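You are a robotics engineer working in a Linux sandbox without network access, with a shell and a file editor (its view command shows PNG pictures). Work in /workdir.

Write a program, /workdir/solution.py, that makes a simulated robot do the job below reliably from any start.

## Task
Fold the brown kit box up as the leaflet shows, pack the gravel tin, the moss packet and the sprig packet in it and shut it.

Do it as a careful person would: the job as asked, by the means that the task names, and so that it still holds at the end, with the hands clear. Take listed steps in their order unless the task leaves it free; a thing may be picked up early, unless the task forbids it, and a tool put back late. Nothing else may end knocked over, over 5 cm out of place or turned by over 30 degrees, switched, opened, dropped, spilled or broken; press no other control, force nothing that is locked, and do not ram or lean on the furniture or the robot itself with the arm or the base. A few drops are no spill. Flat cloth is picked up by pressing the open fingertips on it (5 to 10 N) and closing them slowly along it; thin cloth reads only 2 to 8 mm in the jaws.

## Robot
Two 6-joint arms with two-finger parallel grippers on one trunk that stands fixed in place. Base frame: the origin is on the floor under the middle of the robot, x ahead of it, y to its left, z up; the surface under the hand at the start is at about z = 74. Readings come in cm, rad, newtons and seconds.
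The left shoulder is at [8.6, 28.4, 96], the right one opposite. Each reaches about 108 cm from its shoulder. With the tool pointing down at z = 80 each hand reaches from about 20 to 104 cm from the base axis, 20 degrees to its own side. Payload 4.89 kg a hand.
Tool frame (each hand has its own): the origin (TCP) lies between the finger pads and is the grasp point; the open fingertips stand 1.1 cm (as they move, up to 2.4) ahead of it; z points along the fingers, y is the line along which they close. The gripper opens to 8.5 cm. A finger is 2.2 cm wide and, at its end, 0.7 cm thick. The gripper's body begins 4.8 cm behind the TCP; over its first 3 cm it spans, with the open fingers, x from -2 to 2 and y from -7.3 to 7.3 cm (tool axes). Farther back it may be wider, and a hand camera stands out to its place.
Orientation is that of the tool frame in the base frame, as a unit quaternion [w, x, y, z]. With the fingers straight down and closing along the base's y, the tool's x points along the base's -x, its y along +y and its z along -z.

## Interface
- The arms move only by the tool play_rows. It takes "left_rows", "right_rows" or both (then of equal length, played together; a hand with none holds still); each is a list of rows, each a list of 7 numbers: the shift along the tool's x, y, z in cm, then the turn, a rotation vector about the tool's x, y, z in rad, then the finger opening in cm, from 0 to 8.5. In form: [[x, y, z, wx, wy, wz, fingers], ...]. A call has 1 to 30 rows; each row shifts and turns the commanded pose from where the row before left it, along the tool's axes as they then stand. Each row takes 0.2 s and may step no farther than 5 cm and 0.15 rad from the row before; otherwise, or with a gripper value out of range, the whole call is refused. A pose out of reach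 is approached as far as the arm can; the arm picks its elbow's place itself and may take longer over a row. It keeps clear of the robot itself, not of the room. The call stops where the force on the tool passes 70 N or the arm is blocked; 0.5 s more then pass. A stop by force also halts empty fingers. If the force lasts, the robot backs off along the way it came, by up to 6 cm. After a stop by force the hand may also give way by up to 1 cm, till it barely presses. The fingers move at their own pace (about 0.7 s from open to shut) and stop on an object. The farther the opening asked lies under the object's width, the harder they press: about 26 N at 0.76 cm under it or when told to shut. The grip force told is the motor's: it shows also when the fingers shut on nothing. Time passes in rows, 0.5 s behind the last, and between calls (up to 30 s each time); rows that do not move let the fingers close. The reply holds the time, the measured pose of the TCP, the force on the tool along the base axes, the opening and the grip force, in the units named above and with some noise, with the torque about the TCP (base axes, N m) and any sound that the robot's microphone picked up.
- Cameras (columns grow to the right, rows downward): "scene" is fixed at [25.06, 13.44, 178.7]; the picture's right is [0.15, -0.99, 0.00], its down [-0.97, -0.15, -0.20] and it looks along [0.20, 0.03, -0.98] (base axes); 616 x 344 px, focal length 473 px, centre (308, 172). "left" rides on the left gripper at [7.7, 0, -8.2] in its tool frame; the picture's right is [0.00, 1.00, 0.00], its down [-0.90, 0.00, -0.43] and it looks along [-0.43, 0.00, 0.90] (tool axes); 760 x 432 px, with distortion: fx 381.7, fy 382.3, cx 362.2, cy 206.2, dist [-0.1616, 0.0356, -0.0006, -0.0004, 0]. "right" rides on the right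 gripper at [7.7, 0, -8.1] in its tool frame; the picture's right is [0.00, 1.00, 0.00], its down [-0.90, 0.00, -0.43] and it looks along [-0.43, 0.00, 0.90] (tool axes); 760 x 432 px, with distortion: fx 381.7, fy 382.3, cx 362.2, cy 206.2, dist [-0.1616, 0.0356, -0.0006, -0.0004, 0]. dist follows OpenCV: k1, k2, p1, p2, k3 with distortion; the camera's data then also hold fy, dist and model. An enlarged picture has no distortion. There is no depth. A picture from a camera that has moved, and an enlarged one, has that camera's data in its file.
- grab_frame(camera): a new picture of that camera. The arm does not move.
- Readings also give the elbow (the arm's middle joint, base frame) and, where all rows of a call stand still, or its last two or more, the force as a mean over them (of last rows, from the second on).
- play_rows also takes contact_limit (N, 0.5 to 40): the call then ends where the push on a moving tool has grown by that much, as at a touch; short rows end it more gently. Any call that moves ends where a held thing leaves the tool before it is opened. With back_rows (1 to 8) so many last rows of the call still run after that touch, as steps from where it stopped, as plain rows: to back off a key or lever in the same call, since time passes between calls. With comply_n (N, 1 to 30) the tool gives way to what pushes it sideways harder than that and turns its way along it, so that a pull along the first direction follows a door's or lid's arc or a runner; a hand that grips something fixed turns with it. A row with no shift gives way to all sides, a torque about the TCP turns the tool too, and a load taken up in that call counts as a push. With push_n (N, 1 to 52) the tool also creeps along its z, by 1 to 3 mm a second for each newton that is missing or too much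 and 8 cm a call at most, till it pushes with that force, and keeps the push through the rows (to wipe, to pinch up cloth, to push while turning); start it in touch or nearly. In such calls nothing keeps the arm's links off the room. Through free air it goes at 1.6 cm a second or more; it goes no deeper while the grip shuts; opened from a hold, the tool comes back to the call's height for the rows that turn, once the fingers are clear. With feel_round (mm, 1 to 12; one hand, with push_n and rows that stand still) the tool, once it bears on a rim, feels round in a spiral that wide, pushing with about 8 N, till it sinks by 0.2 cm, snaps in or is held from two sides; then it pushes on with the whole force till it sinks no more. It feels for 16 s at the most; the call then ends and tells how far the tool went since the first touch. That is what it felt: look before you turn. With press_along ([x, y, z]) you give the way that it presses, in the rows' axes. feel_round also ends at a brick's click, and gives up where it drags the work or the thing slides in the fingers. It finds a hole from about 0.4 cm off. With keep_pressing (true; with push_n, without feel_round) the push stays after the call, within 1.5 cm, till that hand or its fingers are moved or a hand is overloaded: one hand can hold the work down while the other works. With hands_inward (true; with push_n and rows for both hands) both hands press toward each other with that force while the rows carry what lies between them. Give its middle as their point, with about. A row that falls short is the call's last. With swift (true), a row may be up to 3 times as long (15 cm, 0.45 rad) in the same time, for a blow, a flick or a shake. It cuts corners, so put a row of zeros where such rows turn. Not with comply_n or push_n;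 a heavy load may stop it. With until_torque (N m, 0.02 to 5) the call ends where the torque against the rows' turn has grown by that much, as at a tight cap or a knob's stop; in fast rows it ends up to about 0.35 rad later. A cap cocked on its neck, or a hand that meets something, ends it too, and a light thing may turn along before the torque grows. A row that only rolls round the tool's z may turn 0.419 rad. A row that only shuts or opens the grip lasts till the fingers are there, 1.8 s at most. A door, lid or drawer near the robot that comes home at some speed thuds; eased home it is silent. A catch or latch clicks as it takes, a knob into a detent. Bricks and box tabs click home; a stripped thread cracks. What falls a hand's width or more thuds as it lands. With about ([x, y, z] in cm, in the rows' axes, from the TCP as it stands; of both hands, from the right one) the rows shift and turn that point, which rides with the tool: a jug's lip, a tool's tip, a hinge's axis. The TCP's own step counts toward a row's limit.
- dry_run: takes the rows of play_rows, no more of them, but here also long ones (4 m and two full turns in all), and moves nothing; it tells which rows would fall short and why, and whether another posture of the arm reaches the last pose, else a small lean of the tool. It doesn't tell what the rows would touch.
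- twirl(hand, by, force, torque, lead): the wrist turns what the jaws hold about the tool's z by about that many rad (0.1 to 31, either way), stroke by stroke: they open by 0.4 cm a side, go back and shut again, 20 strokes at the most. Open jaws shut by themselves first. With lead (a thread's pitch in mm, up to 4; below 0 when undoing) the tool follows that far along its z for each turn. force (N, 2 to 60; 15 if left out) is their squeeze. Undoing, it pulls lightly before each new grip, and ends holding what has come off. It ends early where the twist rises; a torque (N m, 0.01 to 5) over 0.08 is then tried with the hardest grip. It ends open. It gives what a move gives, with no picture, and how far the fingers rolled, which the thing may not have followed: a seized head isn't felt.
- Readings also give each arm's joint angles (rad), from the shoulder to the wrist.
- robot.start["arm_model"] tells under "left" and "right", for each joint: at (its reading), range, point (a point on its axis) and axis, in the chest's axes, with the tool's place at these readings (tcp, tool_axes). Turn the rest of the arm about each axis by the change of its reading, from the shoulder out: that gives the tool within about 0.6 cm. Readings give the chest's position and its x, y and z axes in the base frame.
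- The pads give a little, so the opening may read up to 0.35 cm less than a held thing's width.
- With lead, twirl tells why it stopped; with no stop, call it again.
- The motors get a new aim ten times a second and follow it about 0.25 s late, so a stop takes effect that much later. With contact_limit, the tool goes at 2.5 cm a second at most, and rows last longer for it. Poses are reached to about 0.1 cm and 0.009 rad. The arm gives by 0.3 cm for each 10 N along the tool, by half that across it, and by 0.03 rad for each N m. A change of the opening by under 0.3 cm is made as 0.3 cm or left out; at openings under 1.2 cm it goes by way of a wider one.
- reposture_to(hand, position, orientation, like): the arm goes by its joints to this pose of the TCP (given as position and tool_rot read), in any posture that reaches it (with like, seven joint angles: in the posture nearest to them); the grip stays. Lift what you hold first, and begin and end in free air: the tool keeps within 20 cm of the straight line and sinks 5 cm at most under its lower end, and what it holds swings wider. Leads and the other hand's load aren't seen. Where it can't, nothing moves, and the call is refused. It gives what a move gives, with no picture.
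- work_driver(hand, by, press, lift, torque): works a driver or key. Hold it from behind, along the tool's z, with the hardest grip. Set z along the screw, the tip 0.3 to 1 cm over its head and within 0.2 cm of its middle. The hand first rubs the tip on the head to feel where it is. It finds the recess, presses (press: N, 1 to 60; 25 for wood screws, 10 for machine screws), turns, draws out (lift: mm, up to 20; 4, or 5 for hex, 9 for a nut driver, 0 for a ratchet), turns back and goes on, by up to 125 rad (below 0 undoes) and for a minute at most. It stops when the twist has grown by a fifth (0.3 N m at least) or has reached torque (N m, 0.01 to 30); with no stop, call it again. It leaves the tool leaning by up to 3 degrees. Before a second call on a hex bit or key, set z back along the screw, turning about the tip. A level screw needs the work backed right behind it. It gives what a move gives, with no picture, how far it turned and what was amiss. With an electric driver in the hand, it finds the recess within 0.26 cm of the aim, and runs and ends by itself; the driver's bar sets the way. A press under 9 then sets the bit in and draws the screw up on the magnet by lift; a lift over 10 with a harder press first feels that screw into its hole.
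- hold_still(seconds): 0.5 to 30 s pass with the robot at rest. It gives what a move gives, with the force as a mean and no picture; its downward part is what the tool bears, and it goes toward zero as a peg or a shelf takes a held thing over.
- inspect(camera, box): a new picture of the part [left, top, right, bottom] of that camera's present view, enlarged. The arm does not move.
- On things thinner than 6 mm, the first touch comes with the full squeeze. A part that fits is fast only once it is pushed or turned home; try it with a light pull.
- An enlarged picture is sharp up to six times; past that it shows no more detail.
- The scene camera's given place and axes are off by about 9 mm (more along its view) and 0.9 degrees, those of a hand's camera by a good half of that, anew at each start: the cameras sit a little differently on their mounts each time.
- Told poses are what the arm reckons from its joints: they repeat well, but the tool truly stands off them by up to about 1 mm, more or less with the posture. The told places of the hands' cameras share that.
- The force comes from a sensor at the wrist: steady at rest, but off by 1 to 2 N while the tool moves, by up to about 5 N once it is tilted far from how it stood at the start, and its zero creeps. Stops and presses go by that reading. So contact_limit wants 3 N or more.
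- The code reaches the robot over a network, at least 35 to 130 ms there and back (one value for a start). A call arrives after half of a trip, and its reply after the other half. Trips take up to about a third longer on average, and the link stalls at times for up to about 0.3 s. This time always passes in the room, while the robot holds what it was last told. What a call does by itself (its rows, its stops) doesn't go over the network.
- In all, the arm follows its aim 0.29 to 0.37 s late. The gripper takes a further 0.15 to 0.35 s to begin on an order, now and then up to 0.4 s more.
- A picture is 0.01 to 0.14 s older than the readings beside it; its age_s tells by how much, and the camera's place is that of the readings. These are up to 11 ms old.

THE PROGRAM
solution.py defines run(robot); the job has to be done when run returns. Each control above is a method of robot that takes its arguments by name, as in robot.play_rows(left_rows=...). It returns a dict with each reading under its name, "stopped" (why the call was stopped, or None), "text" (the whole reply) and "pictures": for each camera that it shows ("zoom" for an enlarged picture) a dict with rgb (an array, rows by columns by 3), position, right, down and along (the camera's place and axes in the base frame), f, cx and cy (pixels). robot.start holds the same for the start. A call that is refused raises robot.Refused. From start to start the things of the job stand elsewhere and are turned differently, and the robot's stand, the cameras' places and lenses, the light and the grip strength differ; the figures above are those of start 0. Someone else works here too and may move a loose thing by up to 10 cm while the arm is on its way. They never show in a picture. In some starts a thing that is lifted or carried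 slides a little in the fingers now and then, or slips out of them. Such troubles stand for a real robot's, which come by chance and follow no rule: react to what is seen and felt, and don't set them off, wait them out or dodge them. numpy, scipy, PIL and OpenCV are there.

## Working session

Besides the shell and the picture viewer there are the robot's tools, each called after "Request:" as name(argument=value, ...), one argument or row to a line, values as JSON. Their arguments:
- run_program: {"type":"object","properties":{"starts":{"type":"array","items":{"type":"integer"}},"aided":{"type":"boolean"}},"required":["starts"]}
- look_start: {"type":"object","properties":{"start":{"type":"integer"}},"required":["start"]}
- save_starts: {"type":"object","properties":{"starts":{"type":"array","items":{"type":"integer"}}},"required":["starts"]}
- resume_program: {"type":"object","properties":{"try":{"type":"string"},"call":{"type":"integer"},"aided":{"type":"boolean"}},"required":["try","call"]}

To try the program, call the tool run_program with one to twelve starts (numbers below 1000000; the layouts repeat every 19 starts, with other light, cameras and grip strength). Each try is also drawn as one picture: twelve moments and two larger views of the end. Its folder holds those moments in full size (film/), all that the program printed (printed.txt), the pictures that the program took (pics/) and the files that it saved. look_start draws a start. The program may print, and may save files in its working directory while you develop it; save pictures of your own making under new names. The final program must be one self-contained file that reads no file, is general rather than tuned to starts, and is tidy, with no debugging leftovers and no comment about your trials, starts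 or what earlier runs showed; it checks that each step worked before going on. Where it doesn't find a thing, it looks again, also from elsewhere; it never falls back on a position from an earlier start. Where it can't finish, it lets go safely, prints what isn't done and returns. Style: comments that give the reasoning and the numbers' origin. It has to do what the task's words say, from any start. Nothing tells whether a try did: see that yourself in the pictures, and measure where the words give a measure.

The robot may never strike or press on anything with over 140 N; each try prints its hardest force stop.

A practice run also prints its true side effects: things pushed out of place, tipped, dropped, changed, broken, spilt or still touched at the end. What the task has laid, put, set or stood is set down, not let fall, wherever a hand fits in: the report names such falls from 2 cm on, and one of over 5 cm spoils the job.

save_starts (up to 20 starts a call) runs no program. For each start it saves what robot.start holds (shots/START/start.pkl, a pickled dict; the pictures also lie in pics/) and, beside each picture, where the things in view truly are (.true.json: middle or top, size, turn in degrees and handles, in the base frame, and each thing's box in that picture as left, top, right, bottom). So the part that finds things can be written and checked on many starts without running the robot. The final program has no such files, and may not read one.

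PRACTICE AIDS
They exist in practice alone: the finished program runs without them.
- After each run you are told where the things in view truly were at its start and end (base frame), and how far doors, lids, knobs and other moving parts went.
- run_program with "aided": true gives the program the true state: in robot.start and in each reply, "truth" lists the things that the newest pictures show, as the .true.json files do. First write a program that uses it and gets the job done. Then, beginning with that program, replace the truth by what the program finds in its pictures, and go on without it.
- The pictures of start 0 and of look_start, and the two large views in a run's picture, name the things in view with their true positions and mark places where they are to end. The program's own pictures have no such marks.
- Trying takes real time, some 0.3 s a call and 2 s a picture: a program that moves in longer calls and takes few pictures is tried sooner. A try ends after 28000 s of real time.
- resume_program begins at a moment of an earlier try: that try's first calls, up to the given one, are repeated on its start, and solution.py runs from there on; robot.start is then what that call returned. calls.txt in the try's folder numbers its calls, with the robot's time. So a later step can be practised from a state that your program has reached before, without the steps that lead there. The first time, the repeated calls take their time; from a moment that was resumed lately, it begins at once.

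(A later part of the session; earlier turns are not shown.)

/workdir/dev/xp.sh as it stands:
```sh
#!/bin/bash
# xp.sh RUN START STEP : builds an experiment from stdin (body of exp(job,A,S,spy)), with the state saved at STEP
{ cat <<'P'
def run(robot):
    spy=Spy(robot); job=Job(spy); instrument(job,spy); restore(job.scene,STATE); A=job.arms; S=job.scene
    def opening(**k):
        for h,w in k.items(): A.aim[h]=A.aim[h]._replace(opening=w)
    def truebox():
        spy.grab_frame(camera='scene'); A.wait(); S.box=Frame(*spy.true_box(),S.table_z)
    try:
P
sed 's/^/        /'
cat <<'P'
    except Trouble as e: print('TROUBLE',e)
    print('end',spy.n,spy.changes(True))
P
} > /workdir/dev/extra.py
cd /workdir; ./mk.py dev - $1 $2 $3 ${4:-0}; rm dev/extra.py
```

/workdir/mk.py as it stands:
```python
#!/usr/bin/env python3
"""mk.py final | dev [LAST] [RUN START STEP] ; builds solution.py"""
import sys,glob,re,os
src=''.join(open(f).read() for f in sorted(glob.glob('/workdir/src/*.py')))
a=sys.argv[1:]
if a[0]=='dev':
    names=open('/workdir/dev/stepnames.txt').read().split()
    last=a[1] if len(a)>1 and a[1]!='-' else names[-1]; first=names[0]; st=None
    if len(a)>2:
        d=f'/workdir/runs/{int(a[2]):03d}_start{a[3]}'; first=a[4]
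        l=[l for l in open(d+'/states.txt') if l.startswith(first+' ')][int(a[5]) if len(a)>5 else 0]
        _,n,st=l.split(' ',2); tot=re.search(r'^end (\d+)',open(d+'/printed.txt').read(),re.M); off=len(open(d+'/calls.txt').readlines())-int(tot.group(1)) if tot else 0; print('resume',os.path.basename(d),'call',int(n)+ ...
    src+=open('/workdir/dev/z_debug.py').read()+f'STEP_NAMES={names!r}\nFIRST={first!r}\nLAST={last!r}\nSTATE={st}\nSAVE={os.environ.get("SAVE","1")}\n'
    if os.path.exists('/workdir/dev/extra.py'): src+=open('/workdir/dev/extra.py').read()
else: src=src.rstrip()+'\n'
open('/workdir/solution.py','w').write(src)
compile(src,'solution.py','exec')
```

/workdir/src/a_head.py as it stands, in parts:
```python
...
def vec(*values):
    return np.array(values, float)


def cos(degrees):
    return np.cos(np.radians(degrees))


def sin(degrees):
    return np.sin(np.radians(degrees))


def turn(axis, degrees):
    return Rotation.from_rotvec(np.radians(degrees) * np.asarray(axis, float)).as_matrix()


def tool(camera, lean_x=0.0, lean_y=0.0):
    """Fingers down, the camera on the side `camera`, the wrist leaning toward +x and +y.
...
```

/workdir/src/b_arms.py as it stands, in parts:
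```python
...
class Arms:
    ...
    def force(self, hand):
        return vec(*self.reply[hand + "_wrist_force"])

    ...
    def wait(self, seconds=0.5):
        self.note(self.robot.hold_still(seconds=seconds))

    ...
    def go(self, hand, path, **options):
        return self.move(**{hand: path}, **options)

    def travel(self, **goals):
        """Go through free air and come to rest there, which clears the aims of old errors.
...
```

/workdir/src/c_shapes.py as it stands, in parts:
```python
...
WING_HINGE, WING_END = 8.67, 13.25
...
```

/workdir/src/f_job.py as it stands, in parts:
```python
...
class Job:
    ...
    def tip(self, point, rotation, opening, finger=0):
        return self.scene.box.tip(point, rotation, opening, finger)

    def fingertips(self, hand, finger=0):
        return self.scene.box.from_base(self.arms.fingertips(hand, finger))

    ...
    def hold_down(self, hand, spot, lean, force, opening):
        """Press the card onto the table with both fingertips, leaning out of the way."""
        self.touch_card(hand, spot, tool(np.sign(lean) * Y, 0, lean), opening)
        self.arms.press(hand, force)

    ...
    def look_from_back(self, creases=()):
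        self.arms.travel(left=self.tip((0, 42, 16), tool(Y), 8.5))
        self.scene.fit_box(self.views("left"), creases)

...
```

```bash
cd /workdir; cat runs/067_start9/printed.txt; sed -n '/== draw_tray_over/,$p' runs/067_start9/log.txt | cut -c1-170 | awk 'NR<=12 || NR>=50' | head -130
```

```text
Trying again: stopped in row 13 (right hand): the held thing left the tool; the commanded pose is now the measured one
Trying again: a finger has landed on something beside the gravel tin
Trying again: a finger has landed on something beside the gravel tin
Trouble in fold_wings_and_flap: the near wing does not stay up
Trouble in fold_wings_and_flap: the near wing does not stay up
The box is folded, packed and shut.
end 515 calls 1062 s sim, 714 s real  NS=89 FS=89 NFE=90 FFE=90 NBE=90 FBE=90 FW=90 WT=89 IW=90 BW=88 LID=92 NW=91 FWG=92 FL=87
== draw_tray_over call 295 NS=90 FS=90 NFE=90 FFE=90 NBE=88 FBE=86 FW=90 WT=94 IW=86 BW=32 LID=-2
 296   565 play l[ 1.95 27.98 27.97] w8.52 F[0 0 0] r[  1.9  -15.95  27.91] w8.48 F[ 0  0 -1] off[ 0.38 -1.33 -1.76]
 297   566 hold off[ 0.38 -1.33 -1.76]
   #67 fit_box [41.54 21.72  0.25] z73.97 err [-0.02  0.05 -0.03] 
 300   568 play l[ 2.02 27.98 28.07] w8.52 F[0 0 0] r[  2.02 -15.98  28.09] w8.48 F[0 0 0]
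 301   569 hold
   #68 fit_box [41.54 21.73  0.24] z73.97 err [-0.02  0.07 -0.04] 
 304   572 play r[-0.1  -9.3  11.68] w3.04 F[ 0 -1 -1]
 305   573 hold
 306   578 play r[-0.06 -9.32  2.53] w3.04 F[0 0 1]
 307   580 play r[-0.08 -9.35  2.43] w0.96 F[-1  0  0] IW=87
 308   583 play r[ -1.91 -39.05   2.6 ] w0.96 F[0 0 0] off[ -1.56 -29.73  -0.24]
 346   674 play l[ 0.04 42.03 15.92] w8.52 F[-1  0  0]
 347   676 hold
   #72 fit_box [40.07 -7.99  0.05] z73.97 err [-0.    0.    0.11] far wing=93/93.0 
 349   678 play l[-9.66 27.95  1.01] w8.52 F[0 0 1]
 350   680 play l[-9.63 28.04  0.43] w8.52 F[0 0 0] STOP touch
 351   682 play l[-8.82 27.9   0.37] w8.56 F[-8  0  9]
 352   683 play l[-8.81 27.9   0.37] w8.56 F[-10   0   5]
 353   689 play l[-5.89 27.9   4.1 ] w8.52 F[0 0 0]
 354   691 play l[-9.61 27.88  1.31] w8.52 F[0 0 1]
 355   696 play l[-1.37 27.88  2.21] w8.52 F[0 0 0]
 356   702 hold
 357   706 play l[-6.03 27.84  9.4 ] w8.52 F[0 0 0]
 358   707 play l[-0.07 41.85 15.97] w8.52 F[-1  0  0]
 359   708 hold
   #73 fit_box [40.09 -8.   -0.14] z73.97 err [ 0.02 -0.04  0.14] near wing=-1/0.4 
 361   711 play l[-9.7  27.96  1.01] w8.52 F[0 0 0]
 362   713 play l[-9.8  27.98  0.42] w8.52 F[0 0 0] STOP touch
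 363   715 play l[-8.83 27.97  0.38] w8.56 F[-10   1  10]
 364   721 play l[-5.82 28.03  4.26] w8.52 F[0 1 0]
 365   722 play l[-9.55 27.99  1.24] w8.52 F[0 0 1]
 366   727 play l[-1.24 28.06  2.18] w8.52 F[0 1 0]
 367   733 hold
 368   737 play l[-5.89 28.04  9.32] w8.52 F[0 0 0]
 369   738 play l[-0.09 42.06 16.  ] w8.52 F[0 0 0]
 370   739 hold
   #74 fit_box [40.13 -7.95 -0.24] z73.97 err [0.06 0.01 0.04] near wing=-0/0.4 
 372   742 play l[-9.75 27.98  0.98] w8.52 F[0 0 0]
 373   744 play l[-9.74 27.94  0.43] w8.52 F[0 0 0] STOP touch
 374   746 play l[-8.84 28.03  0.37] w8.56 F[-11  -1   7]
 375   752 play l[-5.78 28.05  4.23] w8.52 F[0 0 0]
 376   753 play l[-9.52 28.05  1.23] w8.52 F[0 0 0]
 377   758 play l[-1.26 28.03  2.24] w8.52 F[0 0 1]
 378   764 hold
 379   768 play l[-5.93 28.09  9.37] w8.52 F[0 0 0]
 380   769 play l[-0.07 42.07 16.04] w8.52 F[0 0 0]
 381   770 hold
   #75 fit_box [40.05 -7.96 -0.49] z73.97 err [-0.03 -0.02 -0.04] near wing=-1/0.4 
!! trouble in fold_wings_and_flap : the near wing does not stay up
 383   776 play r[-0.04 19.53  0.46] w7.36 F[ 0  7 22]
 384   777 play r[-0.21 15.9   6.51] w6.88 F[0 0 0] STOP stopped in row 2 (right hand): the held thing left the tool; the comma
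 385   778 play r[-0.01 15.74  8.22] w6.88 F[0 0 0]
 386   780 play r[-0.03 15.7  26.03] w6.88 F[ 0 -1  0]
 387   781 play l[-0.11 42.04 16.01] w8.52 F[0 0 0]
 388   782 play l[-0.17 42.05 24.02] w8.52 F[0 0 0]
 389   783 play l[-0.19 42.03 25.97] w8.52 F[0 0 0]
== fold_wings_and_flap call 389 NS=89 FS=90 NFE=90 FFE=90 NBE=88 FBE=86 FW=90 WT=92 IW=88 FWG=93 FL=61
 390   784 play l[-0.02 46.01 22.05] w8.52 F[ 0 -1  0]
 391   785 hold
 392   787 play r[-0.14 19.54  9.06] w4.96 F[ 0 -1  1]
 393   788 hold
 394   792 play r[ 0.04 19.51  1.67] w4.96 F[0 0 1]
 395   794 play r[ 0.02 19.49  0.79] w4.96 F[ 0 -1  2] STOP touch
 396   796 play r[ 0.09 19.5   0.7 ] w5.32 F[-3 -4 38]
 397   797 play l[-0.09 41.99 16.04] w8.52 F[0 0 0]
 398   798 hold
   #76 fit_box [40.09 -8.12 -0.36] z73.97 err [0.01 0.02 0.1 ] 
 400   800 play l[-9.7  28.03  0.86] w8.52 F[1 0 1]
 401   802 play l[-9.68 28.09  0.43] w8.52 F[1 0 1] STOP touch
 402   804 play l[-8.82 27.95  0.38] w8.56 F[-8 -2  6]
 403   805 play l[-8.81 27.96  0.38] w8.56 F[-10  -4   7]
 404   811 play l[-5.82 28.02  4.18] w8.52 F[0 0 0]
 405   812 play l[-9.58 27.99  1.24] w8.52 F[0 0 1]
 406   817 play l[-1.25 28.05  2.26] w8.52 F[0 0 1]
 407   823 hold
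 408   827 play l[-6.01 28.02  9.43] w8.52 F[1 0 0]
 409   828 play l[-0.04 41.97 16.03] w8.52 F[ 0  0 -1]
 410   829 hold
   #77 fit_box [40.05 -8.08 -0.72] z73.97 err [-0.03  0.01 -0.04] near wing=-0/0.4 
 412   832 play l[-9.65 28.05  0.95] w8.52 F[0 1 0]
 413   834 play l[-9.69 28.07  0.46] w8.52 F[0 0 1] STOP touch
 414   836 play l[-8.83 27.99  0.35] w8.56 F[-11  -1   6]
 415   841 play l[-5.81 28.03  4.19] w8.52 F[0 0 0]
 416   843 play l[-9.5  27.97  1.27] w8.52 F[0 0 0]
 417   848 play l[-1.23 28.03  2.21] w8.52 F[0 0 1]
 418   854 hold
 419   857 play l[-5.95 28.06  9.36] w8.52 F[ 0 -1  0]
 420   859 play l[ 0.05 42.1  15.98] w8.52 F[ 0 -1  0]
 421   860 hold
   #78 fit_box [40.13 -8.05 -0.74] z73.97 err [0.07 0.01 0.16] near wing=-0/0.5 
 423   863 play l[-9.76 27.96  0.93] w8.52 F[0 0 0]
 424   864 play l[-9.76 28.01  0.42] w8.52 F[1 0 0] STOP touch
 425   867 play l[-8.87 27.96  0.36] w8.56 F[-9 -1  9]
 426   872 play l[-5.87 27.99  4.25] w8.52 F[0 0 0]
 427   874 play l[-9.55 27.99  1.27] w8.52 F[1 0 1]
 428   878 play l[-1.29 27.98  2.23] w8.52 F[0 0 1]
 429   885 hold
 430   888 play l[-5.97 27.98  9.42] w8.52 F[0 0 0]
 431   890 play l[ 0.03 41.99 16.06] w8.52 F[0 0 0]
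 432   891 hold
   #79 fit_box [40.13 -8.09 -0.78] z73.97 err [ 0.04 -0.02  0.06] near wing=-0/0.5 
!! trouble in fold_wings_and_flap : the near wing does not stay up
 434   893 play r[-0.05 19.73  0.48] w7.24 F[-2  8 23]
 435   894 play r[-0.11 16.09  6.45] w6.76 F[0 0 0] STOP stopped in row 2 (right hand): the held thing left the tool; the comma
 436   895 play r[ 0.03 16.04  8.24] w6.76 F[-1  0  0]
 437   897 play r[-0.02 16.02 26.03] w6.76 F[ 0 -1  0]
 438   898 play l[-0.02 41.99 16.04] w8.52 F[0 0 0]
 439   899 play l[-0.05 41.99 24.08] w8.52 F[0 0 0]
 440   900 play l[-0.08 41.99 25.98] w8.52 F[0 1 0]
== fold_wings_and_flap call 440 NS=89 FS=90 NFE=90 FFE=90 NBE=88 FBE=86 FW=90 WT=91 IW=88 FWG=93 FL=61
 441   901 play l[-0.05 45.96 22.03] w8.52 F[0 0 0]
 442   902 hold
 443   904 play r[-0.11 19.53  8.95] w5.04 F[0 0 1]
 444   905 hold
 445   908 play r[ 0.14 19.55  1.65] w5.04 F[0 0 1]
 446   911 play r[ 0.13 19.51  0.82] w5.04 F[0 0 1] STOP touch
 447   913 play r[ 0.18 19.52  0.72] w5.28 F[-4 -4 40]
 448   914 play l[-0.13 42.02 16.06] w8.52 F[0 0 0]
 449   915 hold
   #80 fit_box [40.08 -8.16 -0.88] z73.97 err [0.02 0.   0.01] 
 451   918 play l[-9.64 27.92  0.99] w8.52 F[1 0 0]
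 452   920 play l[-9.63 27.93  0.4 ] w8.52 F[0 0 0] STOP touch
 453   922 play l[-8.87 27.99  0.35] w8.56 F[-10   0   8]
 454   927 play l[-5.87 28.04  4.19] w8.52 F[0 0 0]
 455   929 play l[-9.59 27.99  1.28] w8.52 F[0 0 1]
 456   933 play l[-1.23 28.06  2.22] w8.52 F[0 1 1]
 457   940 hold
 458   943 play l[-5.97 28.04  9.34] w8.52 F[0 1 1]
 459   945 play l[-0.06 42.1  15.99] w8.52 F[0 0 0]
```

```bash
cd /workdir; head -16 runs/067_start1/log.txt | cut -c1-200; sed -n '/== roll_front_wall/,/== raise_back/p' runs/067_start1/log.txt | cut -c1-160 | sed -n 14,28p; grep measure_room runs/067_start*/log.txt
```

```text
== survey call 0
   1     2 play l[38.03 39.94 43.98] w8.51 F[-1 -1  0] r[ 38.03 -12.07  43.96] w8.51 F[ 1 -1  1] off[39.5 20.8 13. ]
   2     3 hold off[39.5 20.8 13. ]
   5     5 play l[37.96 25.02 44.05] w8.51 F[1 0 0] r[ 37.95 -26.95  43.99] w8.51 F[0 0 0] off[39.5 20.8 13. ]
   6     6 hold off[39.5 20.8 13. ]
   #1 search_box [39.75 20.78 14.  ] z74.00 err [ 0.25 -0.02  1.  ] 
   #2 find_item moss packet [ 38.84  -8.47 -55.  ] err [ 0.54  0.03 -2.  ] 
   #3 find_item sprig packet [ 57.13 -13.71 -90.  ] err [ 0.63 -0.11  0.  ] 
   #4 find_item gravel tin [27.38 -5.96  0.  ] err [-0.22 -0.56 50.  ] 
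   #5 measure_room edge 20.0 far 62.5 leaflet [73.6, 33.8, 87.3] -98.0 
== square_up call 8
   9    11 play l[ 2.46 28.14 18.12] w8.51 F[ 0 -1  1] r[  2.13 -12.09  17.91] w8.51 F[0 0 0] off[-0.28  0.03 -0.44]
  10    12 hold off[-0.28  0.03 -0.44]
   #6 fit_box [39.81 20.63 13.78] z74.00 err [ 0.34 -0.19  0.23] 
  13    15 play l[ 3.03 28.    9.14] w8.51 F[ 0 -1  1] off[-0.35  0.17 -0.32]
  14    16 hold off[-0.35  0.17 -0.32]
 131   277 play r[-1.02 -6.92  7.7 ] w0.00 F[ 0 -5  2] NS=72 NFE=104 FFE=92 FW=91 WT=43 IW=12
 132   278 play r[-0.98 -6.24  6.94] w0.00 F[ 0 -5  4] NS=76 NFE=111 WT=58
 133   280 play r[-0.99 -5.72  6.28] w0.00 F[ 0 -5  7] NS=82 NFE=118 FFE=107 WT=68
 134   281 play r[-0.99 -6.59  6.32] w1.45 F[0 2 5] NFE=116 FFE=90 FW=90 WT=70
 135   282 play r[-1.02 -7.22  6.27] w2.88 F[0 2 5]
 136   284 play r[-0.99 -8.01  6.27] w4.32 F[1 2 4] NS=82 NFE=115 FW=89 WT=74 IW=10
 137   287 play r[-0.98 -7.61  3.33] w5.15 F[-3  8 25] NS=92 NFE=101 FW=88 WT=28 IW=98
 138   288 play r[-0.96 -7.73  3.04] w5.13 F[ 0 15 22] NFE=97 WT=26 IW=106
 139   289 play r[-0.9  -8.16  2.91] w4.44 F[ 1 15 14] NFE=92 WT=22 IW=120
 140   290 play r[-1.04 -9.17  1.73] w0.92 F[-2 -6  3] NS=88 NFE=90 FW=90 WT=70 IW=110 STOP stopped in row 1 (right hand): the held thing left the tool; the com
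 141   292 play r[-1.07 -9.15  1.74] w0.92 F[ 1 -5 -2]
 142   294 play r[-1.12 -9.08  1.76] w1.63 F[0 2 0] WT=68 IW=105
 143   297 play r[-0.97 -9.3   3.26] w0.92 F[-1 -3 -1] FS=91 IW=113 tilt1
 144   302 play r[-0.96 -9.26  2.38] w0.97 F[-8 -7 44] WT=80 IW=100 heard: click, click
 145   302 play r[-0.96 -9.26  2.38] w0.97 F[-4 -4 20]
runs/067_start1/log.txt:   #5 measure_room edge 20.0 far 62.5 leaflet [73.6, 33.8, 87.3] -98.0 
runs/067_start15/log.txt:   #5 measure_room edge 35.5 far 74.0 leaflet [86.2, 13.7, 87.3] -88.0 
runs/067_start9/log.txt:   #5 measure_room edge 19.5 far 59.0 leaflet [68.3, 37.8, 87.3] -90.0 
```

```bash
cd /workdir; sed -n '/^ 459 /,$p' runs/067_start9/log.txt | cut -c1-170; sed -n '/== fold_wings/,/^ 347/p' runs/067_start9/log.txt | cut -c1-150; for s in 1 9 15; do grep -cE "(near|far) side=" runs/067_start$s/log.txt; done
```

```text
 459   945 play l[-0.06 42.1  15.99] w8.52 F[0 0 0]
 460   946 hold
   #81 fit_box [40.12 -8.1  -0.84] z73.97 err [-0.02  0.03  0.12] near wing=-1/0.6 
 462   948 play l[-9.76 27.97  1.09] w8.52 F[0 0 1]
 463   951 play l[-9.8  27.96  0.46] w8.52 F[0 0 1] STOP touch
 464   953 play l[-8.79 28.01  0.34] w8.56 F[-8 -3  6]
 465   954 play l[-8.78 28.02  0.33] w8.56 F[-12  -1   6]
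 466   959 play l[-6.08 28.04  4.36] w8.56 F[-10   0  11] NW=64
 467   961 play l[-9.46 27.99  1.21] w8.52 F[0 0 1] NW=29
 468   965 play l[-1.26 27.99  2.33] w8.56 F[-1  0  6] NW=155
 469   972 hold
 470   975 play l[-5.88 28.03  9.34] w8.52 F[0 0 0] NW=92
 471   977 play l[ 0.04 42.08 15.97] w8.52 F[0 0 0]
 472   978 hold
   #82 fit_box [40.1  -8.07 -1.26] z73.97 err [-0.03  0.04 -0.08] near wing=92/91.5 
 474   979 play r[ 0.01 19.53  8.14] w4.92 F[0 0 0] STOP stopped in row 3 (right hand): the held thing left the tool; the comma
 475   980 play r[ 0.06 19.57 12.66] w4.92 F[0 0 0]
== shut call 475 NS=89 FS=89 NFE=90 FFE=90 NBE=88 FBE=86 FW=90 WT=91 IW=88 NW=92 FWG=93 FL=61
 476   983 play l[ 1.99 28.01 27.95] w8.52 F[0 0 0] r[  2.18 -16.06  27.92] w8.52 F[0 0 0]
 477   984 hold
   #83 fit_box [40.11 -8.07 -1.26] z73.97 err [-0.01  0.05 -0.04] back wall=1/0.2 lid=-1/-0.2 
 480   988 play r[ 0.04 -9.28 11.35] w2.96 F[ 0 -1  1]
 481   989 hold
 482   993 play r[ 0.06 -9.32  2.41] w2.96 F[0 0 1]
 483   995 play r[ 0.05 -9.31  2.32] w0.96 F[ 0 -1  0] IW=90
 484   997 play l[ 0.1  39.97 10.11] w0.00 F[-2  0  1]
 485   998 hold LID=-1
 486   999 play l[-0.02 37.    1.96] w0.00 F[-2  0  1]
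 487  1001 play r[ 0.09 -9.92  2.38] w0.96 F[0 0 0] off[ 0.05 -0.29 -0.1 ] tilt11
 488  1003 play l[-0.07 32.14  1.27] w0.00 F[-2  1  1] off[ 0.02 -0.29 -0.04] tilt11
 489  1004 play l[ 0.   31.31  4.91] w0.00 F[-2  1  1] r[ 0.08 -9.35  2.3 ] w0.96 F[ 0 -1  0]
 490  1008 play l[-0.07  8.79 20.34] w0.00 F[-2  1  1] LID=8
 491  1010 play l[-0.09  9.25 14.66] w0.00 F[-2  1  2] LID=7
 492  1012 play r[ 0.07 -9.36  2.38] w3.04 F[ 1 -1  0] WT=89
 493  1013 play r[ 0.08 -9.37  7.34] w3.04 F[0 0 0] BW=90
 494  1016 play r[-0.02 -8.46  6.99] w0.00 F[ 0 -1  0]
 495  1018 play r[-0.01 -8.5   6.35] w0.00 F[0 0 1] STOP touch
 496  1020 play r[-0.01 -8.49  6.31] w0.00 F[-2  0 10]
 497  1022 play l[-0.14  1.94 12.46] w0.00 F[-2  2  2] NBE=90 LID=48
 498  1026 hold
 499  1027 play r[-0.01 -8.5   6.63] w0.00 F[0 0 0]
 500  1028 play r[ -0.1  -21.97  14.04] w0.00 F[0 1 0] FBE=90 off[-0.05 -0.27  0.36]
 501  1030 play l[-0.17  1.83  9.9 ] w0.00 F[-2  0  3] LID=63 off[-0.05 -0.27  0.36]
 502  1033 hold off[-0.05 -0.27  0.36]
 503  1037 play r[-0.08 -4.86 16.27] w7.08 F[ 0 -1  0] off[-0.05 -0.27  0.36]
 504  1039 play r[-0.03 -7.29 11.79] w7.08 F[0 0 1] LID=65 off[-0.04 -0.26  0.37]
 505  1041 play l[-0.12 13.99  1.07] w8.52 F[-1  0  1]
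 506  1043 play l[-0.11 11.15  1.03] w8.52 F[-1  1  1]
 507  1047 play r[-0.   -4.22  6.98] w7.12 F[ 0 -3  2] BW=87 LID=82 FL=101 off[0.06 0.4  0.37]
 508  1051 play r[-0.01 -6.81  4.13] w7.08 F[0 0 2] BW=88 LID=92 FL=87
 509  1054 hold
 510  1056 play r[-0.06 -6.89 14.09] w7.08 F[ 0  0 -1]
 511  1058 play l[-0.11 30.14 19.86] w8.52 F[-2  0  1]
 512  1061 play l[ 1.83 28.21 27.99] w8.52 F[0 0 0] r[  1.89 -15.99  28.11] w8.52 F[0 0 0]
 513  1062 hold
   #84 fit_box [40.09 -7.84 -1.04] z73.97 err [-0.04  0.06 -0.22] back wall=88/87.6 lid=92/92.5 
== fold_wings_and_flap call 314 NS=90 FS=90 NFE=90 FFE=90 NBE=88 FBE=86 FW=90 WT=92 IW=88 BW=31 LID=-2
 315   593 play l[ 0.01 45.95 22.05] w8.52 F[0 0 1]
 316   594 hold
 317   596 play r[-0.05 19.35  8.89] w5.04 F[0 0 1]
 318   597 hold
 319   601 play r[ 0.01 19.43  1.68] w5.04 F[0 0 0] BW=6
 320   603 play r[ 0.01 19.43  0.8 ] w5.04 F[0 0 1] BW=0 LID=-0 STOP touch
 321   606 play r[ 0.07 19.44  0.72] w5.32 F[-4 -4 38]
 322   607 play l[-0.08 41.95 16.06] w8.52 F[0 0 0]
 323   608 hold
   #70 fit_box [39.96 -7.94 -0.15] z73.97 err [-0.06  0.07 -0.21] 
 325   612 play l[-0.04 36.9   0.71] w3.00 F[-1  0  1]
 326   614 play l[-0.13 36.92  0.25] w3.00 F[-1  0  0] STOP touch
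 327   616 play l[ 0.14 36.07  0.24] w3.16 F[-2  8  6]
 328   617 play l[ 0.14 36.06  0.24] w3.20 F[-1 12  4]
 329   618 play l[ 0.16 36.09  0.72] w3.08 F[0 4 0] FL=6 STOP stopped in row 3 (left hand): the held thing left the tool; the comman
 330   623 play l[ 0.14 33.27  4.38] w3.20 F[ 0 10 14] FL=67
 331   625 play l[-0.   36.64  1.05] w3.00 F[-1  0  1] FL=24
 332   630 play l[-0.01 30.78  3.59] w3.08 F[-1  3  0] FL=106
 333   636 hold
 334   639 play l[ 0.02 33.23  9.18] w3.00 F[0 0 0] FL=62
 335   643 play l[ 0.01 41.98 15.96] w8.52 F[0 0 0]
 336   644 hold
   #71 fit_box [40.04 -8.02  0.02] z73.97 err [ 0.01 -0.01 -0.04] flap=113/61.6 
 338   646 play l[ 9.62 27.99  1.05] w8.52 F[-1 -1  0]
 339   648 play l[ 9.69 27.99  0.44] w8.52 F[0 0 0] STOP touch
 340   650 play l[ 8.95 28.03  0.35] w8.56 F[12  0  1]
 341   656 play l[ 5.83 27.99  4.26] w8.52 F[0 0 0] FWG=12
 342   658 play l[ 9.52 28.01  1.18] w8.52 F[0 0 0]
 343   662 play l[ 1.35 27.94  2.36] w8.56 F[ 0 -2  4] FWG=156
 344   669 hold FWG=158
 345   672 play l[ 5.95 27.99  9.32] w8.52 F[-1  0  0] FWG=93
 346   674 play l[ 0.04 42.03 15.92] w8.52 F[-1  0  0]
 347   676 hold
== fold_wings_and_flap call 389 NS=89 FS=90 NFE=90 FFE=90 NBE=88 FBE=86 FW=90 WT=92 IW=88 FWG=93 FL=61
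 390   784 play l[-0.02 46.01 22.05] w8.52 F[ 0 -1  0]
 391   785 hold
 392   787 play r[-0.14 19.54  9.06] w4.96 F[ 0 -1  1]
 393   788 hold
 394   792 play r[ 0.04 19.51  1.67] w4.96 F[0 0 1]
 395   794 play r[ 0.02 19.49  0.79] w4.96 F[ 0 -1  2] STOP touch
 396   796 play r[ 0.09 19.5   0.7 ] w5.32 F[-3 -4 38]
 397   797 play l[-0.09 41.99 16.04] w8.52 F[0 0 0]
 398   798 hold
   #76 fit_box [40.09 -8.12 -0.36] z73.97 err [0.01 0.02 0.1 ] 
 400   800 play l[-9.7  28.03  0.86] w8.52 F[1 0 1]
 401   802 play l[-9.68 28.09  0.43] w8.52 F[1 0 1] STOP touch
 402   804 play l[-8.82 27.95  0.38] w8.56 F[-8 -2  6]
 403   805 play l[-8.81 27.96  0.38] w8.56 F[-10  -4   7]
 404   811 play l[-5.82 28.02  4.18] w8.52 F[0 0 0]
 405   812 play l[-9.58 27.99  1.24] w8.52 F[0 0 1]
 406   817 play l[-1.25 28.05  2.26] w8.52 F[0 0 1]
 407   823 hold
 408   827 play l[-6.01 28.02  9.43] w8.52 F[1 0 0]
 409   828 play l[-0.04 41.97 16.03] w8.52 F[ 0  0 -1]
 410   829 hold
   #77 fit_box [40.05 -8.08 -0.72] z73.97 err [-0.03  0.01 -0.04] near wing=-0/0.4 
 412   832 play l[-9.65 28.05  0.95] w8.52 F[0 1 0]
 413   834 play l[-9.69 28.07  0.46] w8.52 F[0 0 1] STOP touch
 414   836 play l[-8.83 27.99  0.35] w8.56 F[-11  -1   6]
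 415   841 play l[-5.81 28.03  4.19] w8.52 F[0 0 0]
 416   843 play l[-9.5  27.97  1.27] w8.52 F[0 0 0]
 417   848 play l[-1.23 28.03  2.21] w8.52 F[0 0 1]
 418   854 hold
 419   857 play l[-5.95 28.06  9.36] w8.52 F[ 0 -1  0]
 420   859 play l[ 0.05 42.1  15.98] w8.52 F[ 0 -1  0]
 421   860 hold
   #78 fit_box [40.13 -8.05 -0.74] z73.97 err [0.07 0.01 0.16] near wing=-0/0.5 
 423   863 play l[-9.76 27.96  0.93] w8.52 F[0 0 0]
 424   864 play l[-9.76 28.01  0.42] w8.52 F[1 0 0] STOP touch
 425   867 play l[-8.87 27.96  0.36] w8.56 F[-9 -1  9]
 426   872 play l[-5.87 27.99  4.25] w8.52 F[0 0 0]
 427   874 play l[-9.55 27.99  1.27] w8.52 F[1 0 1]
 428   878 play l[-1.29 27.98  2.23] w8.52 F[0 0 1]
 429   885 hold
 430   888 play l[-5.97 27.98  9.42] w8.52 F[0 0 0]
 431   890 play l[ 0.03 41.99 16.06] w8.52 F[0 0 0]
 432   891 hold
   #79 fit_box [40.13 -8.09 -0.78] z73.97 err [ 0.04 -0.02  0.06] near wing=-0/0.5 
!! trouble in fold_wings_and_flap : the near wing does not stay up
 434   893 play r[-0.05 19.73  0.48] w7.24 F[-2  8 23]
 435   894 play r[-0.11 16.09  6.45] w6.76 F[0 0 0] STOP stopped in row 2 (right hand): the held thing left the tool; the comma
 436   895 play r[ 0.03 16.04  8.24] w6.76 F[-1  0  0]
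 437   897 play r[-0.02 16.02 26.03] w6.76 F[ 0 -1  0]
 438   898 play l[-0.02 41.99 16.04] w8.52 F[0 0 0]
 439   899 play l[-0.05 41.99 24.08] w8.52 F[0 0 0]
 440   900 play l[-0.08 41.99 25.98] w8.52 F[0 1 0]
== fold_wings_and_flap call 440 NS=89 FS=90 NFE=90 FFE=90 NBE=88 FBE=86 FW=90 WT=91 IW=88 FWG=93 FL=61
 441   901 play l[-0.05 45.96 22.03] w8.52 F[0 0 0]
 442   902 hold
 443   904 play r[-0.11 19.53  8.95] w5.04 F[0 0 1]
 444   905 hold
 445   908 play r[ 0.14 19.55  1.65] w5.04 F[0 0 1]
 446   911 play r[ 0.13 19.51  0.82] w5.04 F[0 0 1] STOP touch
 447   913 play r[ 0.18 19.52  0.72] w5.28 F[-4 -4 40]
 448   914 play l[-0.13 42.02 16.06] w8.52 F[0 0 0]
 449   915 hold
   #80 fit_box [40.08 -8.16 -0.88] z73.97 err [0.02 0.   0.01] 
 451   918 play l[-9.64 27.92  0.99] w8.52 F[1 0 0]
 452   920 play l[-9.63 27.93  0.4 ] w8.52 F[0 0 0] STOP touch
 453   922 play l[-8.87 27.99  0.35] w8.56 F[-10   0   8]
 454   927 play l[-5.87 28.04  4.19] w8.52 F[0 0 0]
 455   929 play l[-9.59 27.99  1.28] w8.52 F[0 0 1]
 456   933 play l[-1.23 28.06  2.22] w8.52 F[0 1 1]
 457   940 hold
 458   943 play l[-5.97 28.04  9.34] w8.52 F[0 1 1]
 459   945 play l[-0.06 42.1  15.99] w8.52 F[0 0 0]
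 460   946 hold
   #81 fit_box [40.12 -8.1  -0.84] z73.97 err [-0.02  0.03  0.12] near wing=-1/0.6 
 462   948 play l[-9.76 27.97  1.09] w8.52 F[0 0 1]
 463   951 play l[-9.8  27.96  0.46] w8.52 F[0 0 1] STOP touch
 464   953 play l[-8.79 28.01  0.34] w8.56 F[-8 -3  6]
 465   954 play l[-8.78 28.02  0.33] w8.56 F[-12  -1   6]
 466   959 play l[-6.08 28.04  4.36] w8.56 F[-10   0  11] NW=64
 467   961 play l[-9.46 27.99  1.21] w8.52 F[0 0 1] NW=29
 468   965 play l[-1.26 27.99  2.33] w8.56 F[-1  0  6] NW=155
 469   972 hold
 470   975 play l[-5.88 28.03  9.34] w8.52 F[0 0 0] NW=92
 471   977 play l[ 0.04 42.08 15.97] w8.52 F[0 0 0]
 472   978 hold
   #82 fit_box [40.1  -8.07 -1.26] z73.97 err [-0.03  0.04 -0.08] near wing=92/91.5 
 474   979 play r[ 0.01 19.53  8.14] w4.92 F[0 0 0] STOP stopped in row 3 (right hand): the held thing left the tool; the comma
 475   980 play r[ 0.06 19.57 12.66] w4.92 F[0 0 0]
== shut call 475 NS=89 FS=89 NFE=90 FFE=90 NBE=88 FBE=86 FW=90 WT=91 IW=88 NW=92 FWG=93 FL=61
 476   983 play l[ 1.99 28.01 27.95] w8.52 F[0 0 0] r[  2.18 -16.06  27.92] w8.52 F[0 0 0]
 477   984 hold
   #83 fit_box [40.11 -8.07 -1.26] z73.97 err [-0.01  0.05 -0.04] back wall=1/0.2 lid=-1/-0.2 
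 480   988 play r[ 0.04 -9.28 11.35] w2.96 F[ 0 -1  1]
 481   989 hold
 482   993 play r[ 0.06 -9.32  2.41] w2.96 F[0 0 1]
 483   995 play r[ 0.05 -9.31  2.32] w0.96 F[ 0 -1  0] IW=90
 484   997 play l[ 0.1  39.97 10.11] w0.00 F[-2  0  1]
 485   998 hold LID=-1
 486   999 play l[-0.02 37.    1.96] w0.00 F[-2  0  1]
 487  1001 play r[ 0.09 -9.92  2.38] w0.96 F[0 0 0] off[ 0.05 -0.29 -0.1 ] tilt11
 488  1003 play l[-0.07 32.14  1.27] w0.00 F[-2  1  1] off[ 0.02 -0.29 -0.04] tilt11
 489  1004 play l[ 0.   31.31  4.91] w0.00 F[-2  1  1] r[ 0.08 -9.35  2.3 ] w0.96 F[ 0 -1  0]
 490  1008 play l[-0.07  8.79 20.34] w0.00 F[-2  1  1] LID=8
 491  1010 play l[-0.09  9.25 14.66] w0.00 F[-2  1  2] LID=7
 492  1012 play r[ 0.07 -9.36  2.38] w3.04 F[ 1 -1  0] WT=89
 493  1013 play r[ 0.08 -9.37  7.34] w3.04 F[0 0 0] BW=90
 494  1016 play r[-0.02 -8.46  6.99] w0.00 F[ 0 -1  0]
 495  1018 play r[-0.01 -8.5   6.35] w0.00 F[0 0 1] STOP touch
 496  1020 play r[-0.01 -8.49  6.31] w0.00 F[-2  0 10]
 497  1022 play l[-0.14  1.94 12.46] w0.00 F[-2  2  2] NBE=90 LID=48
 498  1026 hold
 499  1027 play r[-0.01 -8.5   6.63] w0.00 F[0 0 0]
 500  1028 play r[ -0.1  -21.97  14.04] w0.00 F[0 1 0] FBE=90 off[-0.05 -0.27  0.36]
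 501  1030 play l[-0.17  1.83  9.9 ] w0.00 F[-2  0  3] LID=63 off[-0.05 -0.27  0.36]
 502  1033 hold off[-0.05 -0.27  0.36]
 503  1037 play r[-0.08 -4.86 16.27] w7.08 F[ 0 -1  0] off[-0.05 -0.27  0.36]
 504  1039 play r[-0.03 -7.29 11.79] w7.08 F[0 0 1] LID=65 off[-0.04 -0.26  0.37]
 505  1041 play l[-0.12 13.99  1.07] w8.52 F[-1  0  1]
 506  1043 play l[-0.11 11.15  1.03] w8.52 F[-1  1  1]
 507  1047 play r[-0.   -4.22  6.98] w7.12 F[ 0 -3  2] BW=87 LID=82 FL=101 off[0.06 0.4  0.37]
 508  1051 play r[-0.01 -6.81  4.13] w7.08 F[0 0 2] BW=88 LID=92 FL=87
 509  1054 hold
 510  1056 play r[-0.06 -6.89 14.09] w7.08 F[ 0  0 -1]
 511  1058 play l[-0.11 30.14 19.86] w8.52 F[-2  0  1]
 512  1061 play l[ 1.83 28.21 27.99] w8.52 F[0 0 0] r[  1.89 -15.99  28.11] w8.52 F[0 0 0]
 513  1062 hold
   #84 fit_box [40.09 -7.84 -1.04] z73.97 err [-0.04  0.06 -0.22] back wall=88/87.6 lid=92/92.5 
2
3
3
```

```bash
cd /workdir
SAVE=0 dev/xp.sh 67 9 fold_wings_and_flap 1 <<'E'
opening(left=8.5,right=7)
job.arms.travel(left=job.tip((0, 46, 22), tool(Y), 8.5))
job.hold_down("right", (0, 19.5), -25, 40, 5)
S.folds.update({"back wall": 0, "lid": 0})
job.look_from_back()
hand="left"; outward=-X; length=WING_END-WING_HINGE; rotation=tool(Y); finger=int(np.sign(rotation[:,1]@outward))
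def trial(y,lean,pre,angles,each,dig=0.15):
    print('trial',y,lean,pre,each,file=spy.log)
    hinge=(-WING_HINGE,y)
    def at(reach,height): return job.tip(vec(*hinge,height)+reach*outward,turn(np.cross(Z,outward),-lean if 0 else lean)@rotation,8.5,finger)
    A.go(hand,[at(length+0.7,4),at(length+0.7,0.6)])
    A.go(hand,at(length+0.7,-0.3),step=0.1,touch=3)
    ground=max(job.fingertips(hand,finger)[2],-0.08); un=A.force(hand); radius=length-0.5
    A.go(hand,[at(length+0.6,ground-dig),at(radius,ground-dig)],step=0.2)
    for _ in range(3):
        m=pre-(A.force(hand)-un)@S.box.rotation@outward
        if abs(m)<1: break
        radius-=np.clip(m/24,-.4,.4); A.go(hand,at(radius,ground-dig),step=0.15)
    print('ground',ground,'radius',radius,job.fingertips(hand,finger),file=spy.log)
    P=[at(radius*cos(a),ground+radius*sin(a)) for a in angles]
    if each:
        for p in P: A.go(hand,p)
    else: A.go(hand,P)
    A.go(hand,at(length+0.7,ground+radius*sin(angles[-1])))
trial(28,5,11,range(0,19,2),True)
trial(28,5,11,(5,10,15),False)
trial(28,0,11,(5,10,15),False)
trial(28,-4,11,(5,10,15),False)
trial(28,12,11,(5,10,15),False)
trial(28,5,15,(5,10,15),False)
E
```

```text
resume 067_start9 call 389 (offset 0 )
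```

Request:
resume_program(
  try="067_start9",
  call=389,
  aided=true,
)

```text
start 9: the program ran to its end; ended at 862 s after 59 calls; force stops 0; side effects: refill lid is still touched; picture: runs/068_start9/film.png
truly, at the start (base frame, cm): brown kit box middle [39.8, 24.7, 74.1], turned 18.0 degrees; gravel tin middle [56.7, -17.1, 75.0], turned -77.0 degrees; brown kit box inside top [39.7, 24.9, 74.3], turned 18.0 degrees; moss packet middle [26.7, -11.0, 75.0], turned 50.0 degrees; sprig packet middle [38.3, -11.3, 75.0], turned -77.0 degrees; leaflet middle [68.3, 37.8, 87.3], turned -90.0 degrees; brown kit box right side middle [51.0, 28.4, 74.1], turned to 0.0 degrees (shut 90.0, open 0.0); brown kit box right back ear middle [47.2, 40.0, 74.1], turned to 0.0 degrees (shut 90.0, open 0.0); brown kit box right front ear middle [54.8, 16.7, 74.1], turned to -0.0 degrees (shut 90.0, open 0.0); brown kit box back wall middle [36.0, 36.5, 74.1], turned to -0.0 degrees (shut 90.0, open 0.0); brown kit box inner wall middle [45.4, 7.4, 74.1], turned to -0.0 degrees (shut 90.0, open 0.0); brown kit box front wall middle [43.6, 13.0, 74.1], turned to -0.0 degrees (shut 90.0, open 0.0); brown kit box right lid wing middle [42.5, 51.4, 74.1], turned to 0.0 degrees (shut 90.0, open 0.0); brown kit box wall top middle [44.5, 10.2, 74.1], turned to -0.0 degrees (shut 90.0, open 0.0); brown kit box lid middle [32.3, 47.7, 74.1], turned to 0.0 degrees (shut 90.0, open 0.0); brown kit box left side middle [28.5, 21.1, 74.1], turned to 0.0 degrees (shut 90.0, open 0.0)
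truly, at the end (base frame, cm): brown kit box middle [40.1, -8.1, 74.1], turned -1.0 degrees; sprig packet middle [40.1, -3.7, 75.3], turned 2.0 degrees; brown kit box left lid wing middle [29.8, 16.6, 74.2], turned to 0.8 degrees (shut 90.0, open 0.0); brown kit box lid middle [40.6, 16.1, 74.1], turned to 0.1 degrees (shut 90.0, open 0.0); brown kit box back wall middle [40.3, 4.3, 74.1], turned to -0.1 degrees (shut 90.0, open 0.0); brown kit box right lid wing middle [49.2, 16.2, 76.2], turned to 92.8 degrees (shut 90.0, open 0.0); brown kit box right back ear middle [46.5, 1.3, 76.8], turned to 86.0 degrees (shut 90.0, open 0.0); brown kit box left back ear middle [34.0, 1.5, 76.8], turned to 88.0 degrees (shut 90.0, open 0.0); brown kit box lid flap middle [40.8, 26.3, 76.1], turned to 61.3 degrees (shut 90.0, open 0.0); brown kit box right side middle [49.3, -8.2, 76.8], turned to 89.5 degrees (shut 90.0, open 0.0); leaflet middle [68.3, 37.8, 87.3], turned -90.0 degrees
truly, parts that move: brown kit box right side turns from 90 (shut) to 0 (open) degrees: 0 at the start, 0 to 132.6 on the way, 89.5 at the end; brown kit box right back ear turns from 90 (shut) to 0 (open) degrees: 0 at the start, -0.1 to 148.2 on the way, 86 at the end; brown kit box right front ear turns from 90 (shut) to 0 (open) degrees: -0 at the start, -0 to 138.5 on the way, 89.6 at the end; brown kit box back wall turns from 90 (shut) to 0 (open) degrees: -0 at the start, -0.1 to 90.5 on the way, -0.1 at the end; brown kit box inner wall turns from 90 (shut) to 0 (open) degrees: -0 at the start, -0 to 109.8 on the way, 87.9 at the end; brown kit box front wall turns from 90 (shut) to 0 (open) degrees: -0 at the start, -0 to 91 on the way, 89.5 at the end; brown kit box right lid wing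 turns from 90 (shut) to 0 (open) degrees: 0 at the start, 0 to 158.1 on the way, 92.8 at the end; brown kit box wall top turns from 90 (shut) to 0 (open) degrees: -0 at the start, -0 to 93.9 on the way, 91.3 at the end
end 59  NS=89 FS=90 NBE=88 FBE=86 WT=91 IW=88 FWG=93 FL=61
```

```bash
cd /workdir; sed -n '/^trial/,$p' runs/068_start9/log.txt | cut -c1-110
```

```text
trial 28 5 11 True
  11   800 play l[-9.87 28.12  0.89] w8.52 F[0 0 1]
  12   802 play l[-9.79 28.14  0.42] w8.52 F[0 0 0] STOP touch
  13   804 play l[-8.85 27.95  0.36] w8.56 F[-9 -3  7]
  14   805 play l[-8.84 27.94  0.34] w8.56 F[-11  -1   6]
ground 0.05281933030302354 radius 4.004264979594239 [-13.08  27.94   0.04]
  15   806 play l[-8.84 27.94  0.36] w8.56 F[-10  -1   4]
  16   807 play l[-8.82 27.95  0.39] w8.56 F[-10   0   1]
  17   808 play l[-8.78 27.98  0.58] w8.56 F[-8  2  0] NW=3
  18   809 play l[-8.76 27.99  0.68] w8.56 F[-10   0  -1] NW=4
  19   810 play l[-8.77 27.97  0.8 ] w8.56 F[-9  2 -1] NW=6
  20   810 play l[-8.71 27.98  0.99] w8.56 F[-8  1 -2] NW=8
  21   811 play l[-8.72 28.    1.07] w8.52 F[-8  1 -2]
  22   812 play l[-8.67 28.01  1.21] w8.56 F[-10   0  -2] NW=11
  23   813 play l[-8.64 28.    1.4 ] w8.52 F[-8  1 -3] NW=12
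  24   814 play l[-8.62 28.01  1.45] w8.56 F[-10   0  -2]
  25   815 play l[-9.75 27.96  1.63] w8.52 F[0 0 0] NW=0
trial 28 5 11 False
  26   816 play l[-9.75 28.04  0.96] w8.52 F[0 0 0]
  27   818 play l[-9.77 27.97  0.44] w8.52 F[0 0 0] STOP touch
  28   820 play l[-8.76 28.05  0.4 ] w8.56 F[-8 -1  9]
  29   821 play l[-8.75 28.04  0.39] w8.56 F[-11   0   7]
ground 0.08452432473548298 radius 3.938180504681747 [-12.98  28.05   0.06]
  30   822 play l[-8.58 28.05  1.27] w8.56 F[-9  0 -2] NW=11
  31   823 play l[-9.72 28.05  1.43] w8.52 F[0 0 0] NW=1
trial 28 0 11 False
  32   824 play l[-9.71 28.05  0.57] w8.52 F[0 0 0]
  33   826 play l[-9.75 28.01  0.32] w8.52 F[ 0 -1  1] STOP touch
  34   828 play l[-8.68 28.02  0.15] w8.64 F[-7 -1  2]
  35   829 play l[-8.65 28.03  0.15] w8.64 F[-12   0   3]
ground 0.2969792921342104 radius 3.8964277631525337 [-12.9   28.04   0.16]
  36   831 play l[-8.53 28.03  1.12] w8.52 F[0 0 0] STOP stopped in row 3 (left hand): the held thing left the
  37   832 play l[-8.13 27.99  1.29] w8.52 F[0 0 0]
  38   832 play l[-9.63 28.01  1.3 ] w8.52 F[0 0 0]
trial 28 -4 11 False
  39   834 play l[-9.57 27.98  0.54] w8.56 F[1 1 7]
  40   835 play l[-9.53 27.99  0.5 ] w8.56 F[ 0 -1  4] STOP touch
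  41   837 play l[-8.76 28.    0.29] w8.56 F[-2  0  3]
  42   838 play l[-8.4  28.01  0.24] w8.56 F[-2  0  3]
  43   840 play l[-8.   28.02  0.24] w8.52 F[-2  0  3]
  44   841 play l[-7.61 27.99  0.31] w8.56 F[-2  0  2]
ground 0.7493459590209425 radius 2.9600023303208016 [-11.84  27.99   0.64]
  45   842 play l[-7.51 28.    1.14] w8.52 F[0 0 0]
  46   843 play l[-9.93 27.98  1.22] w8.52 F[ 0 -1  0]
trial 28 12 11 False
  47   845 play l[-10.03  28.01   1.49] w8.52 F[1 0 1]
  48   847 play l[-10.03  28.02   0.95] w8.52 F[1 0 1] STOP touch
  49   849 play l[-8.69 27.94  0.98] w8.56 F[-4 -1  5]
  50   850 play l[-8.66 27.94  0.95] w8.56 F[-12   0   6]
  51   851 play l[-8.66 27.94  0.95] w8.56 F[-11   0   7]
ground 0.12616652157612404 radius 3.8757579842580627 [-12.83  27.95   0.12]
  52   852 play l[-8.52 27.99  1.83] w8.56 F[-9  0 -1] NW=11
  53   853 play l[-9.66 27.96  2.  ] w8.52 F[1 1 1] NW=1
trial 28 5 15 False
  54   854 play l[-9.74 27.99  0.94] w8.52 F[0 0 1]
  55   856 play l[-9.68 27.96  0.45] w8.52 F[1 0 1] STOP touch
  56   858 play l[-8.61 28.06  0.41] w8.52 F[-2  0  3]
  57   859 play l[-8.58 28.06  0.36] w8.56 F[-14  -1   6]
ground 0.07080897789376193 radius 3.68 [-12.82  28.08   0.07]
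  58   861 play l[-8.38 28.07  1.17] w8.56 F[-11   0  -2] NW=11
  59   862 play l[-9.69 28.06  1.36] w8.52 F[0 0 0] NW=1
```

```bash
cd /workdir; SAVE=0 dev/xp.sh 67 9 fold_wings_and_flap 1 <<'E'
opening(left=8.5,right=7)
job.arms.travel(left=job.tip((0, 46, 22), tool(Y), 8.5))
job.hold_down("right", (0, 19.5), -25, 50, 5)
S.folds.update({"back wall": 0, "lid": 0})
job.look_from_back()
hand="left"; outward=-X; length=WING_END-WING_HINGE; rotation=tool(Y); finger=int(np.sign(rotation[:,1]@outward))
def trial(y,lean,pre,angles,each,shrink,dig=0.15):
    print('trial',y,lean,pre,each,shrink,file=spy.log)
    hinge=(-WING_HINGE,y)
    def at(reach,height): return job.tip(vec(*hinge,height)+reach*outward,turn(np.cross(Z,outward),-lean if 0 else lean)@rotation,8.5,finger)
    A.go(hand,[at(length+0.7,4),at(length+0.7,0.6)])
    A.go(hand,at(length+0.7,-0.3),step=0.1,touch=3)
    ground=max(job.fingertips(hand,finger)[2],-0.08); un=A.force(hand); radius=length-0.5
    A.go(hand,[at(length+0.6,ground-dig),at(radius,ground-dig)],step=0.2)
    for _ in range(3):
        m=pre-(A.force(hand)-un)@S.box.rotation@outward
        if abs(m)<1: break
        radius-=np.clip(m/24,-.4,.4); A.go(hand,at(radius,ground-dig),step=0.15)
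    print('ground',ground,'radius',radius,job.fingertips(hand,finger),file=spy.log)
    P=[at(r*cos(a),ground+r*sin(a)) for a in angles for r in [radius-np.interp(a,(0,30),(0,shrink))]]
    if each:
        for p in P: A.go(hand,p); A.wait()
    else: A.go(hand,P)
    A.go(hand,at(length+0.7,ground+radius*sin(angles[-1])))
    job.look_from_back()
trial(28,5,11,range(10,41,5),True,0)
trial(28,5,11,range(10,61,5),True,0.35)
E
```

```text
resume 067_start9 call 389 (offset 0 )
```

Request:
resume_program(
  try="067_start9",
  call=389,
  aided=true,
)

```text
start 9: the program ran to its end; ended at 856 s after 63 calls; force stops 0; side effects: refill lid is still touched; picture: runs/069_start9/film.png
truly, at the start (base frame, cm): brown kit box middle [39.8, 24.7, 74.1], turned 18.0 degrees; gravel tin middle [56.7, -17.1, 75.0], turned -77.0 degrees; brown kit box inside top [39.7, 24.9, 74.3], turned 18.0 degrees; moss packet middle [26.7, -11.0, 75.0], turned 50.0 degrees; sprig packet middle [38.3, -11.3, 75.0], turned -77.0 degrees; leaflet middle [68.3, 37.8, 87.3], turned -90.0 degrees; brown kit box right side middle [51.0, 28.4, 74.1], turned to 0.0 degrees (shut 90.0, open 0.0); brown kit box right back ear middle [47.2, 40.0, 74.1], turned to 0.0 degrees (shut 90.0, open 0.0); brown kit box right front ear middle [54.8, 16.7, 74.1], turned to -0.0 degrees (shut 90.0, open 0.0); brown kit box back wall middle [36.0, 36.5, 74.1], turned to -0.0 degrees (shut 90.0, open 0.0); brown kit box inner wall middle [45.4, 7.4, 74.1], turned to -0.0 degrees (shut 90.0, open 0.0); brown kit box front wall middle [43.6, 13.0, 74.1], turned to -0.0 degrees (shut 90.0, open 0.0); brown kit box right lid wing middle [42.5, 51.4, 74.1], turned to 0.0 degrees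 (shut 90.0, open 0.0); brown kit box wall top middle [44.5, 10.2, 74.1], turned to -0.0 degrees (shut 90.0, open 0.0); brown kit box lid middle [32.3, 47.7, 74.1], turned to 0.0 degrees (shut 90.0, open 0.0); brown kit box left side middle [28.5, 21.1, 74.1], turned to 0.0 degrees (shut 90.0, open 0.0)
truly, at the end (base frame, cm): brown kit box middle [40.1, -8.1, 74.1], turned -1.0 degrees; brown kit box inside top [40.1, -7.9, 74.3], turned -1.0 degrees; moss packet middle [36.7, -10.8, 75.3], turned -1.0 degrees; sprig packet middle [40.1, -3.7, 75.3], turned 3.0 degrees; brown kit box lid middle [40.5, 16.0, 74.1], turned to 0.2 degrees (shut 90.0, open 0.0); brown kit box back wall middle [40.3, 4.2, 74.1], turned to -0.2 degrees (shut 90.0, open 0.0); brown kit box right lid wing middle [49.1, 16.3, 76.2], turned to 92.8 degrees (shut 90.0, open 0.0); brown kit box right back ear middle [46.5, 1.3, 76.8], turned to 86.0 degrees (shut 90.0, open 0.0); brown kit box left back ear middle [34.0, 1.4, 76.8], turned to 88.0 degrees (shut 90.0, open 0.0); brown kit box left lid wing middle [30.0, 16.6, 75.2], turned to 32.0 degrees (shut 90.0, open 0.0); brown kit box lid flap middle [40.7, 26.2, 76.1], turned to 61.4 degrees (shut 90.0, open 0.0); brown kit box left side middle [30.9, -7.9, 76.8], turned to 89.3 degrees (shut 90.0, open 0.0); brown kit box inner wall middle [40.0, -17.0, 76.8], turned to 87.9 degrees (shut 90.0, open 0.0); leaflet middle [68.3, 37.8, 87.3], turned -90.0 degrees
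truly, parts that move: brown kit box right side turns from 90 (shut) to 0 (open) degrees: 0 at the start, 0 to 89.7 on the way, 89.6 at the end; brown kit box right back ear turns from 90 (shut) to 0 (open) degrees: 0 at the start, 0 to 86.1 on the way, 86 at the end; brown kit box right front ear turns from 90 (shut) to 0 (open) degrees: -0 at the start, -0 to -0 on the way, -0 at the end; brown kit box back wall turns from 90 (shut) to 0 (open) degrees: -0 at the start, -0.2 to 0.2 on the way, -0.2 at the end; brown kit box inner wall turns from 90 (shut) to 0 (open) degrees: -0 at the start, -0 to 87.9 on the way, 87.9 at the end; brown kit box front wall turns from 90 (shut) to 0 (open) degrees: -0 at the start, -0 to -0 on the way, -0 at the end; brown kit box right lid wing turns from 90 (shut) to 0 (open) degrees: 0 at the start, 0 to 92.9 on the way, 92.8 at the end; brown kit box wall top turns from 90 (shut) to 0 (open) degrees: -0 at the start, -0 to 91.5 on the way, 91.4 at the end
end 63  NS=89 FS=90 NBE=88 FBE=86 WT=91 IW=88 NW=32 FWG=93 FL=61
```

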